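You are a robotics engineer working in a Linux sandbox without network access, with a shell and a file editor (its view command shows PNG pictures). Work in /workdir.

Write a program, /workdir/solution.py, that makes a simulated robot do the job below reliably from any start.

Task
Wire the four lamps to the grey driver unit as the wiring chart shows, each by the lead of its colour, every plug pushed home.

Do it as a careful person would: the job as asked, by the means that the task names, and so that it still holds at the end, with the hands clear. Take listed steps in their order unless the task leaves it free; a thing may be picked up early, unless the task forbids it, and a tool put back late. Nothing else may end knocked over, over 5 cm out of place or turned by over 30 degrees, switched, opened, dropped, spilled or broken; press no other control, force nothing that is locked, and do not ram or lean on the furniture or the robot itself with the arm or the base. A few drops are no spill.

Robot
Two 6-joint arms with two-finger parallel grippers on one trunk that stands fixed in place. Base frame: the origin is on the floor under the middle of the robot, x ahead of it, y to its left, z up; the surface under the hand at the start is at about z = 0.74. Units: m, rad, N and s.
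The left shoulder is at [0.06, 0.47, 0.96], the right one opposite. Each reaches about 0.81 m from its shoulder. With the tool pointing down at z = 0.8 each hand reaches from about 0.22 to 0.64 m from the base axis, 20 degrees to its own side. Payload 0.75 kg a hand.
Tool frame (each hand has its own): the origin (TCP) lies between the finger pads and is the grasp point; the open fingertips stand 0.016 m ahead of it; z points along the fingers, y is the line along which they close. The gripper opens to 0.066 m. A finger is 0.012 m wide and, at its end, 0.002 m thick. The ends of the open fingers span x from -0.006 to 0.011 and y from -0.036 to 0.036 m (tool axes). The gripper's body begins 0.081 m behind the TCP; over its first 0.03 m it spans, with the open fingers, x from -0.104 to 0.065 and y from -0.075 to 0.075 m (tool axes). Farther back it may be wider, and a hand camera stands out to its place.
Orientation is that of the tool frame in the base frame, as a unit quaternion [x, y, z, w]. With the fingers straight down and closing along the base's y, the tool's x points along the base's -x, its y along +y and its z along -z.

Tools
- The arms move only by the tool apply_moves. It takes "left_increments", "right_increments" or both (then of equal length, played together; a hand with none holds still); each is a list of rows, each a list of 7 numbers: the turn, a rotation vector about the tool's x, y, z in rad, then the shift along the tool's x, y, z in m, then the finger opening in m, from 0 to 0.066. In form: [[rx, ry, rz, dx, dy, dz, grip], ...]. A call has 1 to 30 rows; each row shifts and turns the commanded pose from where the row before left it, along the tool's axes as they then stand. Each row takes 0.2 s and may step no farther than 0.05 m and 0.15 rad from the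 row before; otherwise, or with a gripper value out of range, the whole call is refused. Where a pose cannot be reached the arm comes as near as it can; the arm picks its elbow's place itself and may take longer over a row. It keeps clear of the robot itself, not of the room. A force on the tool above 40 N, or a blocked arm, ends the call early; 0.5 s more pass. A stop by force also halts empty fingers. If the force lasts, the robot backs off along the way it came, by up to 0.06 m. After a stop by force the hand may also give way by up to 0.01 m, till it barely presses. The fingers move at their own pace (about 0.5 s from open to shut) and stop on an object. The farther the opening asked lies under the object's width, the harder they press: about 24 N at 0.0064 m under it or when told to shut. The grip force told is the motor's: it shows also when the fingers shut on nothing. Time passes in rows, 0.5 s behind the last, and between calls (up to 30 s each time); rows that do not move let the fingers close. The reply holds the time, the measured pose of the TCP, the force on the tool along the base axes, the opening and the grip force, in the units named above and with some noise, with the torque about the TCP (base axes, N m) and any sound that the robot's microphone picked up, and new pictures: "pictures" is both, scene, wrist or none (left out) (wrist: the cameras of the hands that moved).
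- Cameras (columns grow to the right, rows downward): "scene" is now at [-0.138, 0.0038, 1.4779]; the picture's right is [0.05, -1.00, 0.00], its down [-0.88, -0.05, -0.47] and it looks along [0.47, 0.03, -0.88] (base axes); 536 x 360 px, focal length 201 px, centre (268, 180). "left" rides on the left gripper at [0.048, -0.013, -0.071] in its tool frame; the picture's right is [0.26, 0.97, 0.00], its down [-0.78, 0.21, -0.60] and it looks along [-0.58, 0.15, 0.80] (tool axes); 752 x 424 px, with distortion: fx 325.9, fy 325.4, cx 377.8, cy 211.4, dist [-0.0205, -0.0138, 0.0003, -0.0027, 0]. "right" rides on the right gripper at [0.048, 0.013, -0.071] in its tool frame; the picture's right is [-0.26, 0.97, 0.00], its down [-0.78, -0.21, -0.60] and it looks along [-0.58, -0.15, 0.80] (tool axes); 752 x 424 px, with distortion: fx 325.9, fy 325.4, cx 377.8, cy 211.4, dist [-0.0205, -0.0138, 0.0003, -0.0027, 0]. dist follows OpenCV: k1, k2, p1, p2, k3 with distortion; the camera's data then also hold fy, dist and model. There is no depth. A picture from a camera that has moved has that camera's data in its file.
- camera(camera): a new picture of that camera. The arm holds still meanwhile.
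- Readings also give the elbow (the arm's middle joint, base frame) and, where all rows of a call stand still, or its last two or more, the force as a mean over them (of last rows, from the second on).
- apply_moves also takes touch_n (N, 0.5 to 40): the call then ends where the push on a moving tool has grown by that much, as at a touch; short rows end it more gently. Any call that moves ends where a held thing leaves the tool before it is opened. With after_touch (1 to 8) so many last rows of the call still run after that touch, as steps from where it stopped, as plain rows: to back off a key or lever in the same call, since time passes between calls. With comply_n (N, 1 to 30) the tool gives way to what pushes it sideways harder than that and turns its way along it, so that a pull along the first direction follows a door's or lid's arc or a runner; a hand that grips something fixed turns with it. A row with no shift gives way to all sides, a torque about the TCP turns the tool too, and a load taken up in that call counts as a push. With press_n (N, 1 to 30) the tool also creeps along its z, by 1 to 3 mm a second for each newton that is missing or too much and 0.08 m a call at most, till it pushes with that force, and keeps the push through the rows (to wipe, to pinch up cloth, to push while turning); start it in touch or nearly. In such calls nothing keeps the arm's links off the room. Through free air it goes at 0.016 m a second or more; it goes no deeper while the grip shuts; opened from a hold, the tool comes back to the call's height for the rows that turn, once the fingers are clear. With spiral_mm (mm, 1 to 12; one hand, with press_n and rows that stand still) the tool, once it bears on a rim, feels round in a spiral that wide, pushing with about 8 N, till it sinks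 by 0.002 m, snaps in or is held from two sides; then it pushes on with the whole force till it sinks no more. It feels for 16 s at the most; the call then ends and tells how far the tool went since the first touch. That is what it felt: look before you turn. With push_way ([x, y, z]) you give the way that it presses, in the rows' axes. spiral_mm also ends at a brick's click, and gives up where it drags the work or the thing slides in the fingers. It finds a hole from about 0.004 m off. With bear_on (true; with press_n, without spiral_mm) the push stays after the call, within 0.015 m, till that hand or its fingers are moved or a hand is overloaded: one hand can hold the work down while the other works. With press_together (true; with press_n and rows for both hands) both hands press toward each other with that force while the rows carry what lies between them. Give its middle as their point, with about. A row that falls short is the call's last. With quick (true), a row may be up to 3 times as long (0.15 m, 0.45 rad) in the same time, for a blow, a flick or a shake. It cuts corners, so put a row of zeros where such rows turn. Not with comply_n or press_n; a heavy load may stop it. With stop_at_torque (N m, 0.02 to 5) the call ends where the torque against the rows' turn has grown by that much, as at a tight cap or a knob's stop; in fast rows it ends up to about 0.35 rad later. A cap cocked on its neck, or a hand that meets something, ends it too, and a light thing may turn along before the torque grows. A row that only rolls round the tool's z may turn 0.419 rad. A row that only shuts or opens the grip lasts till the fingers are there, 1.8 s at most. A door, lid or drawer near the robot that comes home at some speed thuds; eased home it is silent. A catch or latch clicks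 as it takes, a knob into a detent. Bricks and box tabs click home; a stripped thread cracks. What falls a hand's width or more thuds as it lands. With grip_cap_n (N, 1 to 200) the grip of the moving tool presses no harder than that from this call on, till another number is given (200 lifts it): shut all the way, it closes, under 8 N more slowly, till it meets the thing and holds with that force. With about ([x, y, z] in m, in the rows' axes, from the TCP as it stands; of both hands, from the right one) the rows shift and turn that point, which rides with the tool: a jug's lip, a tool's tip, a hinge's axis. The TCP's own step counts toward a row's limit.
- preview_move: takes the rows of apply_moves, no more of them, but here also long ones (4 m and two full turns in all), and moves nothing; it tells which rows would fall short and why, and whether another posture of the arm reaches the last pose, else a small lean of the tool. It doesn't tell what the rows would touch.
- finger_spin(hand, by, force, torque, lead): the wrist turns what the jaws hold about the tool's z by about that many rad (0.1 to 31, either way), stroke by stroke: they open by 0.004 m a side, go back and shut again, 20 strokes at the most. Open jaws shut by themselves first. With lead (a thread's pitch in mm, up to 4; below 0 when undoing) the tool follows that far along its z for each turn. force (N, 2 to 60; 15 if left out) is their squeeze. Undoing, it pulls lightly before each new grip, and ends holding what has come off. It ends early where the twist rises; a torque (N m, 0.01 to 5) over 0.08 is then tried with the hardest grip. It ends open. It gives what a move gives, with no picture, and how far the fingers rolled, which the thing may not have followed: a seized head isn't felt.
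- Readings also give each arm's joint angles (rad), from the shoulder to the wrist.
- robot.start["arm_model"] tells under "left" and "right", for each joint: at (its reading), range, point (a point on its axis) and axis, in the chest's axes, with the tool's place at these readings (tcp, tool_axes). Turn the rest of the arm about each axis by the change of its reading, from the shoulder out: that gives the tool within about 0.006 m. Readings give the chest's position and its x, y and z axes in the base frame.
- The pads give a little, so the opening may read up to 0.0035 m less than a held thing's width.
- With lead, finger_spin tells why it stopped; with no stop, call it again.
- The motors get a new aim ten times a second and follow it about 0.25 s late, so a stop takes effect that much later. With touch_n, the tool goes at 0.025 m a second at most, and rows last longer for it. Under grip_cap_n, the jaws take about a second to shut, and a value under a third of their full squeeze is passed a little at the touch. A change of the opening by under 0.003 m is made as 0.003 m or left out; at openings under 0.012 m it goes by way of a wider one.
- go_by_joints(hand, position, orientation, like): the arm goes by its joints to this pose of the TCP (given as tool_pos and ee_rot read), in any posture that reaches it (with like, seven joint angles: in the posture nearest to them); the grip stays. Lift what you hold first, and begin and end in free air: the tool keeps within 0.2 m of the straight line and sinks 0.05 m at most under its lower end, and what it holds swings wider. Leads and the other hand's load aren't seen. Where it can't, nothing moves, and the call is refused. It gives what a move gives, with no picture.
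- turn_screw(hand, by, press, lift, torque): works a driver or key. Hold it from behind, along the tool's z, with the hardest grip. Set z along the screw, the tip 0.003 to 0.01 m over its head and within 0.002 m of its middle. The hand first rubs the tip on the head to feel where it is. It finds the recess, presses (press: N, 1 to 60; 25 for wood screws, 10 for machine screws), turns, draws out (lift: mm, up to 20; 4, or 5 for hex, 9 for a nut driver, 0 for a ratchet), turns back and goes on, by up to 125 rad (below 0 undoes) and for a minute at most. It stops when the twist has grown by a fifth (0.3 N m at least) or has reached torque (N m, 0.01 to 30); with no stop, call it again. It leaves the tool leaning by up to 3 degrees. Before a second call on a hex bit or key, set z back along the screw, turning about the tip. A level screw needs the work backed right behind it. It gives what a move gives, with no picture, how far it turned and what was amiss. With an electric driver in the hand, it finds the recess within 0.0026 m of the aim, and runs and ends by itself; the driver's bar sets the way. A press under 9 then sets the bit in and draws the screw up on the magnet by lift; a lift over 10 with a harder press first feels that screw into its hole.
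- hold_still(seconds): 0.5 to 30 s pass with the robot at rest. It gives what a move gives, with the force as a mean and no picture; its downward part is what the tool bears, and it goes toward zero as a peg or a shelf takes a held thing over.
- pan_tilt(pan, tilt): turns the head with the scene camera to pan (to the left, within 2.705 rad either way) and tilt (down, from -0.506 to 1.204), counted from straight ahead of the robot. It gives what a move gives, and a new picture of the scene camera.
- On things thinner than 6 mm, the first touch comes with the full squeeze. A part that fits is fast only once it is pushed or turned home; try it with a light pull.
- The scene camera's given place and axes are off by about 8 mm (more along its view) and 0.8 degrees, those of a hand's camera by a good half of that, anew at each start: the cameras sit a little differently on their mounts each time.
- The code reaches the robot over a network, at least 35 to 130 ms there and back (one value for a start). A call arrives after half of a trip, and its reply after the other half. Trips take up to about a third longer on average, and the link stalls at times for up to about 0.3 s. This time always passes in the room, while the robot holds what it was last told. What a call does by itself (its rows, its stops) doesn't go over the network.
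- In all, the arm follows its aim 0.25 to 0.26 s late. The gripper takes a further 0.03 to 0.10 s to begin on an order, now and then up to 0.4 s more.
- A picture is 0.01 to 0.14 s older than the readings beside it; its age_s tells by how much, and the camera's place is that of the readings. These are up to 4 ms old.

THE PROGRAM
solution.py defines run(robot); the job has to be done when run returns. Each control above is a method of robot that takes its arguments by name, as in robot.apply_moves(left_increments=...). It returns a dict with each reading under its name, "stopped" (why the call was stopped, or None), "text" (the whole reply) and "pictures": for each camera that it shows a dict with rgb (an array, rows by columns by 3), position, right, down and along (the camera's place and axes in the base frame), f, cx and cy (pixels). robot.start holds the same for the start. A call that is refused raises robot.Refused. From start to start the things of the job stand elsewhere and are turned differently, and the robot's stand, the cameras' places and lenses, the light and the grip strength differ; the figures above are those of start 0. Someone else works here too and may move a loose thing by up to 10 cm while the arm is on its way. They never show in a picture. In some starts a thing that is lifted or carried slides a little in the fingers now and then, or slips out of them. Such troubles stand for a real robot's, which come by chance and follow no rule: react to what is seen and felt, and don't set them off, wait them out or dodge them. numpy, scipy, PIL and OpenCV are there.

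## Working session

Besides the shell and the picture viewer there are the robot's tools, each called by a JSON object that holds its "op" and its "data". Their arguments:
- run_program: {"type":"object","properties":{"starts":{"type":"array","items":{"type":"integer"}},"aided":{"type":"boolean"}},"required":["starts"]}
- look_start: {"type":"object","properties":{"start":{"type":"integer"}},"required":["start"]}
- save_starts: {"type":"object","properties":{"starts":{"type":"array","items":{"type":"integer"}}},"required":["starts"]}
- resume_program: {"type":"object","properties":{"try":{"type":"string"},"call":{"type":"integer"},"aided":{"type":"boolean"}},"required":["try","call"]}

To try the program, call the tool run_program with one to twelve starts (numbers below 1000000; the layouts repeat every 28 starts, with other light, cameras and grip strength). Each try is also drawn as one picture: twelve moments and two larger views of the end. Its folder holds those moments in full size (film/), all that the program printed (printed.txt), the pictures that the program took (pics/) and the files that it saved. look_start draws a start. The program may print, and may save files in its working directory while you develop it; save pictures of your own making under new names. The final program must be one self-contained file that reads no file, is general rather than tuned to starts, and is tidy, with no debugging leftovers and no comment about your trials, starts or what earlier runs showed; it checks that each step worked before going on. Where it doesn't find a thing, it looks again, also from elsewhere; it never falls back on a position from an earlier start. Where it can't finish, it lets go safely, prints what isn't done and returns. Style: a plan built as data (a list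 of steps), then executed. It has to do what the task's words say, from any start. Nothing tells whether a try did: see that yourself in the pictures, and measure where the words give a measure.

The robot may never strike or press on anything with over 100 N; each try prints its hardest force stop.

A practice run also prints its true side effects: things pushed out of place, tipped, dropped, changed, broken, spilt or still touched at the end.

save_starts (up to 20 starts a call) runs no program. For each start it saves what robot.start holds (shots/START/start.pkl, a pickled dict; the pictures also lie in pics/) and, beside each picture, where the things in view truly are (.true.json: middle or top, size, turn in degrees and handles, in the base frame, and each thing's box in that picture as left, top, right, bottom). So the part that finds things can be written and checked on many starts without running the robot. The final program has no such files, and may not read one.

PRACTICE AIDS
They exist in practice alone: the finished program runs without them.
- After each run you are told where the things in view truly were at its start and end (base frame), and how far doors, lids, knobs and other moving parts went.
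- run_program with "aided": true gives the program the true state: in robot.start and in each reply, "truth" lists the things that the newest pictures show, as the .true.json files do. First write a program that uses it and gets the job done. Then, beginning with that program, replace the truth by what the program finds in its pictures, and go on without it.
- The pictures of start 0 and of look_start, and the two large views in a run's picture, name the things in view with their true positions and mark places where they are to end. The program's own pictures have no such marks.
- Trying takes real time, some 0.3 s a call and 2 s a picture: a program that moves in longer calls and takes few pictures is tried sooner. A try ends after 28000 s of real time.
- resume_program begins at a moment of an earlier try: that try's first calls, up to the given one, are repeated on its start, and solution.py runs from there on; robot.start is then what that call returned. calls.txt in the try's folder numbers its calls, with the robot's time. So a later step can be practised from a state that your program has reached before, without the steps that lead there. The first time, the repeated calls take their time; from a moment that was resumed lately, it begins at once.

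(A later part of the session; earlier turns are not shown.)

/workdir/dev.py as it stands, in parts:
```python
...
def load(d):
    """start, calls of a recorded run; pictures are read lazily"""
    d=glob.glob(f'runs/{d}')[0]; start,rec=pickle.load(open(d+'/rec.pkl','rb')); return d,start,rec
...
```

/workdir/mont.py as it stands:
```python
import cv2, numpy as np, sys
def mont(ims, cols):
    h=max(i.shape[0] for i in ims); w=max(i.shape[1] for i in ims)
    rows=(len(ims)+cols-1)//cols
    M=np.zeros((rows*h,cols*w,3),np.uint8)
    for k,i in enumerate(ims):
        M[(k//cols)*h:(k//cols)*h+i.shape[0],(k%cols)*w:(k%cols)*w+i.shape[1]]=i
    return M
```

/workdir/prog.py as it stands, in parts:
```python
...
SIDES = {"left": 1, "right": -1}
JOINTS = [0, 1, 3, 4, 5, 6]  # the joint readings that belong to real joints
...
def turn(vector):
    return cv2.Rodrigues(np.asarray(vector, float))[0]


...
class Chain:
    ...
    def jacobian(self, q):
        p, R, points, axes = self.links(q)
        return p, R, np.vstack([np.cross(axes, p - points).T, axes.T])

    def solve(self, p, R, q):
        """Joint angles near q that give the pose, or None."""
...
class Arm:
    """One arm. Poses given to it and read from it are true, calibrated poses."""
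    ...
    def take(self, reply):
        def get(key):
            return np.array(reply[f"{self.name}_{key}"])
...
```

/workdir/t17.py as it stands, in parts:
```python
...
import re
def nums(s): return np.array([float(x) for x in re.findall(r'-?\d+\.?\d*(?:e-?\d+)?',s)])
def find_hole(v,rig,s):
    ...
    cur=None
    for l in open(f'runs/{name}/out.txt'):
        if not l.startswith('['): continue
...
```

View /workdir/v/a.png

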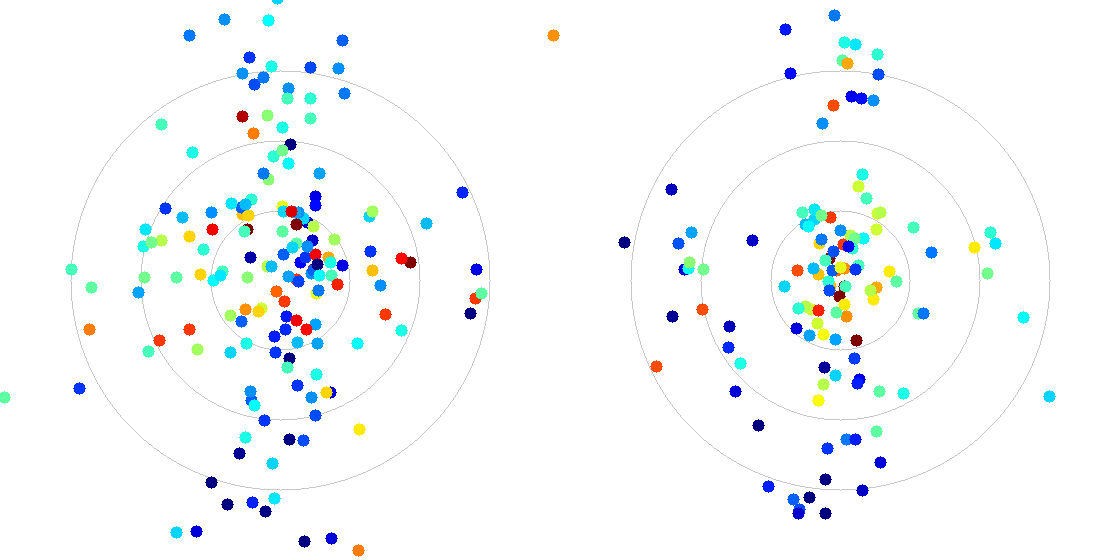

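```bash
cd /workdir && cat > t19.py <<'E'
from dev import *
D=[]
for name in ('017_start0','017_start21'):
    d,start,rec=load(name); rb=types.SimpleNamespace(start=start); A={h:Arm(rb,h) for h in SIDES}
    for i,(n,kw,r) in enumerate(rec[:1900]):
        for h,a in A.items():
            rows=kw.get(h+'_increments')
            if not rows: continue
            p,R=a.command
            for row in rows: p=p+R@np.array(row[3:6]); R=R@turn(row[:3])
            a.command=p,R; a.take(r)
            if r['stopped'] or 'out of reach' in r['text']: a.command=a.read; continue
            qc=a.chain.solve(p,R,a.q)
            if qc is None or len(rows)>1: continue
            D.append((name,h,i,qc,a.q,np.array(r[h+'_joint angles'])[JOINTS],a.chain.jacobian(a.q)[2],np.r_[r[h+'_force'],r[h+'_torque']]))
pickle.dump(D,open('D.pkl','wb'))
E
python t19.py; cat > t20.py <<'E'
from dev import *
D=pickle.load(open('D.pkl','rb'))
for name in ('017_start0','017_start21'):
  for h in SIDES:
    S=[d for d in D if d[0]==name and d[1]==h]
    qc,q,qr,J,W=[np.array([d[k] for d in S]) for k in range(3,8)]
    print(name,h,len(S),'raw-refined',np.degrees((qr-q).std(0)),np.degrees((qr-q).mean(0)))
    for lab,dq in (('raw',qc-qr),):
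        for mod in ('J3','Jv','full'):
            if mod=='J3': M=np.concatenate([np.linalg.inv(J[:,:3,:3].transpose(0,2,1)),np.zeros((len(S),3,3))],2)
            elif mod=='Jv': M=np.linalg.pinv(J[:,:3].transpose(0,2,1))
            else: M=np.linalg.inv(J.transpose(0,2,1))[:,:3]
            X=np.concatenate([M*dq[:,None,:],M],2).reshape(-1,12); y=-W[:,:3].ravel()
            c=np.linalg.lstsq(X,y,rcond=None)[0]; print('  ',lab,mod,c[:6].round(0),c[6:].round(1),'rms',(X@c-y).std().round(2),y.std().round(2))
E
python t20.py
```

```text
017_start0 left 1239 raw-refined [0.039 0.054 0.093 0.079 0.09  0.089] [-0.002 -0.041  0.057 -0.003 -0.02   0.013]
   raw J3 [ 57. 107.  93.  -0.   0.   0.] [ 0.4 -0.2 -2.6  0.   0.   0. ] rms 4.46 7.93
   raw Jv [   42.   149.   274.   152.   222. 99263.] [   0.6   -1.9    1.9   -1.8   -5.3 2881.6] rms 3.18 7.93
   raw full [  72.   92.   73.  -25. -110.   42.] [ 0.5  0.8 -1.3 -0.9 -1.5 -0.3] rms 3.68 7.93
017_start0 right 376 raw-refined [0.04  0.05  0.083 0.081 0.09  0.094] [ 0.021 -0.007 -0.02   0.014  0.031 -0.005]
   raw J3 [ 40. 113. 104.  -0.   0.  -0.] [ 0.   0.2 -2.5  0.   0.   0. ] rms 4.19 6.92
   raw Jv [    28.    137.    274.    210.    246. 143437.] [    0.2    -1.6     1.8    -1.3    -5.1 -3296.1] rms 2.98 6.92
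   raw full [  88.  116.   85.   39. -105.   33.] [ 1.5  0.7 -1.9 -1.  -1.4 -1.6] rms 3.51 6.92
017_start21 left 650 raw-refined [0.037 0.053 0.092 0.087 0.088 0.1  ] [-0.006  0.025 -0.052  0.005  0.011 -0.02 ]
   raw J3 [ 62. 126.  83.  -0.   0.   0.] [ 0.4  0.6 -2.3  0.   0.   0. ] rms 4.45 7.56
   raw Jv [    42.    160.    277.    277.    222. 181244.] [    0.6    -0.5     1.1    -1.9    -3.4 -3988.5] rms 3.14 7.56
   raw full [ 92. 109.  65.  -5. -93.  56.] [ 1.4  2.  -0.5 -1.6 -0.3 -1.7] rms 3.63 7.56
017_start21 right 970 raw-refined [0.041 0.048 0.078 0.089 0.083 0.095] [-0.021 -0.008  0.019 -0.005 -0.02  -0.004]
   raw J3 [ 54. 119. 115.  -0.   0.   0.] [ 0.1 -0.4 -1.6  0.   0.   0. ] rms 3.37 6.33
   raw Jv [    33.    140.    275.    268.    203. -25999.] [ -0.3  -1.8   1.9  -0.6  -3.9 213. ] rms 2.5 6.33
   raw full [ 81. 112.  77. -38. -86.  36.] [ 0.   0.7 -0.6 -0.5 -0.8 -0.2] rms 2.96 6.33
```

```bash
cd /workdir && cat > t20.py <<'E'
from dev import *
D=pickle.load(open('D.pkl','rb'))
for name in ('017_start0','017_start21'):
  for h in SIDES:
    S=[d for d in D if d[0]==name and d[1]==h]
    qc,q,qr,J,W=[np.array([d[k] for d in S]) for k in range(3,8)]
    dq=qc-(qr+q)/2; n=4
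    ok=np.abs(q[n:]-q[:-n]).max(1)<0.12
    ddq=(dq[n:]-dq[:-n])[ok]; dW=(W[n:]-W[:-n])[ok]; Jm=J[n:][ok]
    tau=-np.einsum('nij,ni->nj',Jm,dW)
    print(name,h,ok.sum(),[(round(np.polyfit(ddq[:,j],tau[:,j],1)[0]),np.corrcoef(ddq[:,j],tau[:,j])[0,1].round(2)) for j in range(6)])
    for mod in ('J3','Jv','full'):
            if mod=='J3': M=np.concatenate([np.linalg.inv(Jm[:,:3,:3].transpose(0,2,1)),np.zeros((len(Jm),3,3))],2)
            elif mod=='Jv': M=np.linalg.pinv(Jm[:,:3].transpose(0,2,1))*[1,1,1,1,1,0]
            else: M=np.linalg.inv(Jm.transpose(0,2,1))[:,:3]
            X=(M*ddq[:,None,:]).reshape(-1,6); y=-dW[:,:3].ravel()
            c=np.linalg.lstsq(X,y,rcond=None)[0]; print('  ',mod,c[:6].round(0),'rms',(X@c-y).std().round(2),y.std().round(2))
    # is the torque about the TCP consistent with small wrist torques?
    print('   wrist tau std',tau.std(0).round(2),'T std',dW[:,3:].std(0).round(2))
E
python t20.py
```

```text
017_start0 left 1092 [(36, np.float64(0.36)), (73, np.float64(0.41)), (250, np.float64(0.86)), (1, np.float64(0.01)), (17, np.float64(0.05)), (7, np.float64(0.69))]
   J3 [ 55. 142. 142.   0.   0.   0.] rms 4.66 8.32
   Jv [ 32. 153. 346. 150. 235.   0.] rms 3.94 8.32
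   full [  87.  111.  100.   42. -103.   18.] rms 3.92 8.32
   wrist tau std [1.01 2.5  3.66 0.44 2.43 0.08] T std [0.11 0.11 0.08]
017_start0 right 318 [(23, np.float64(0.26)), (95, np.float64(0.5)), (257, np.float64(0.89)), (8, np.float64(0.08)), (49, np.float64(0.17)), (7, np.float64(0.64))]
   J3 [ 47. 166. 157.   0.   0.   0.] rms 4.25 8.13
   Jv [ 15. 144. 326. 403. 206.   0.] rms 3.66 8.13
   full [ 82. 152. 116.   5. -53.  17.] rms 3.56 8.13
   wrist tau std [0.94 2.5  3.64 0.53 2.18 0.07] T std [0.13 0.12 0.08]
017_start21 left 575 [(41, np.float64(0.38)), (85, np.float64(0.47)), (227, np.float64(0.84)), (-2, np.float64(-0.03)), (55, np.float64(0.19)), (8, np.float64(0.76))]
   J3 [ 65. 164. 122.   0.   0.   0.] rms 4.85 8.46
   Jv [ 41. 163. 303. 145. 206.   0.] rms 4.25 8.46
   full [ 99. 130.  80.  46. -79.  40.] rms 4.2 8.46
   wrist tau std [1.18 2.6  3.51 0.51 2.35 0.09] T std [0.13 0.1  0.1 ]
017_start21 right 861 [(35, np.float64(0.4)), (88, np.float64(0.52)), (246, np.float64(0.89)), (2, np.float64(0.03)), (52, np.float64(0.19)), (8, np.float64(0.71))]
   J3 [ 56. 148. 148.   0.   0.   0.] rms 3.85 7.52
   Jv [ 33. 147. 303. 220. 195.   0.] rms 3.15 7.52
   full [ 91. 128. 101.  31. -71.  28.] rms 3.31 7.52
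   wrist tau std [0.87 2.33 3.34 0.49 2.05 0.09] T std [0.13 0.11 0.1 ]
```

```bash
cd /workdir && cat > t20.py <<'E'
from dev import *
from scipy.optimize import nnls
import re
def nums(s): return np.array([float(x) for x in re.findall(r'-?\d+\.?\d*(?:e-?\d+)?',s)])
D={(d[0],d[2]+1):d for d in pickle.load(open('D.pkl','rb'))}
X=[];Y=[];T=[];Q=[]
for name in ('017_start0','017_start21'):
    for l in open(f'runs/{name}/out.txt'):
        if not l.startswith('['): continue
        k=int(l[1:l.index(']')]); w=l.split()
        if (name,k) not in D: continue
        d=D[name,k]
        if w[1]=='near': base=d; F0=d[7][:3] if w[2]!='-0.002' else (F0+d[7][:3])/2
        if w[1]=='press':
            n=nums(l[l.index('press'):]); lag=n[3:6]*1e-3; F=-(d[7][:3]-F0); J=d[6][:3]
            if n[3]>6:
                X.append(J*(J.T@F)); Y.append(lag); T.append(J.T@F); Q.append((d[3]-d[4])-(base[3]-base[4]))
                if n[3]>13: print(name,k,d[1][0],n[:3],'lag',n[3:6],'F',F.round(0),'read',np.linalg.norm(d[7][:3]).round(0))
X=np.concatenate(X);Y=np.concatenate(Y);T=np.array(T);Q=np.array(Q)
c=nnls(X,Y)[0]; print(1/(c+1e-9),(X@c-Y).std(),Y.std())
for j in range(5): print(j,(T[:,j]@Q[:,j])/(Q[:,j]@Q[:,j]),(T[:,j]@T[:,j])/(T[:,j]@Q[:,j]),T[:,j].mean(),np.degrees(Q[:,j].mean()))
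E
python t20.py
```

```text
017_start0 666 l [ 6.9  0.9 -0.7] lag [14.3 -6.9  9.3] F [ 21. -12.  -7.] read 35.0
017_start0 667 l [ 7.   0.8 -1. ] lag [16.1 -7.3 10.8] F [ 23. -14.  -6.] read 38.0
017_start0 883 l [ 6.4 -0.2 -0.2] lag [13.2  2.3  7.8] F [14. -3. -2.] read 23.0
017_start0 884 l [ 6.6 -0.3 -0.2] lag [15.   2.7  8.7] F [16. -4. -2.] read 25.0
017_start0 885 l [ 6.8 -0.2 -0.3] lag [16.7  3.1  9.8] F [17. -5. -3.] read 27.0
017_start0 886 l [ 7.  -0.4 -0.3] lag [18.5  3.5 10.8] F [18. -5. -2.] read 27.0
017_start0 887 l [11.  -0.1 -0.2] lag [16.4  3.7 11.9] F [12. -3.  2.] read 21.0
017_start0 1847 l [ 6.2 -0.2 -0.5] lag [14.2  4.4  5.5] F [14. -8. -3.] read 27.0
017_start0 1848 l [ 6.3 -0.1 -0.5] lag [16.1  5.   6.5] F [14. -6. -2.] read 26.0
017_start0 1849 l [ 6.6 -0.3 -0.5] lag [17.7  5.6  7.5] F [14. -7. -2.] read 27.0
017_start0 1850 l [ 6.8 -0.2 -0.7] lag [19.5  6.2  8.7] F [15. -6. -4.] read 27.0
017_start0 1851 l [ 6.9 -0.3 -0.7] lag [21.2  6.9  9.8] F [18. -8. -3.] read 31.0
017_start0 1852 l [ 7.  -0.3 -0.7] lag [23.1  7.5 11. ] F [19. -9. -2.] read 32.0
017_start0 1853 l [ 7.  -0.3 -0.8] lag [25.   8.4 12.3] F [20. -9. -3.] read 33.0
017_start0 1854 l [ 7.1 -0.3 -0.8] lag [26.9  9.1 13.5] F [ 21. -10.  -2.] read 34.0
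017_start0 1855 l [ 7.1 -0.5 -0.6] lag [28.8 10.  14.5] F [ 23. -11.  -3.] read 37.0
[ 193.428 2635.91   867.151   14.314  668.602    0.   ] 0.0025904459787613136 0.004628389690092522
0 76.69442071343356 115.4524916279604 -0.8734591230360568 -0.7499465739026646
1 57.597585119270796 2103.999941547542 -0.6801643908883266 -0.0759562666564709
2 267.9866865689322 344.0740193338486 -2.79092020182987 -0.43033911061237273
3 67.12863130510617 120.28263519657185 -0.5849150436110944 -0.3112128124311857
4 116.57919475230291 360.77137231203164 -1.5920103327234423 -0.5077422399188727
```

```bash
cd /workdir && cat > maps.py <<'E'
import sys,glob,cv2
from mont import mont
ims=[]
for a in sys.argv[1:]:
    name,_,sel=a.partition(':'); fs=sorted(glob.glob(f'runs/{name}/map*.png'))
    if sel: fs=[fs[int(k)] for k in sel.split(',')]
    ims+=[cv2.imread(f)[:,60:-60] for f in fs]
cv2.imwrite('v/a.png',mont(ims,2 if len(ims)<7 else 3))
E
python maps.py 017_start0:0,4,7,11,13 017_start21:0,1,8,15
```

```text
(no output)
```

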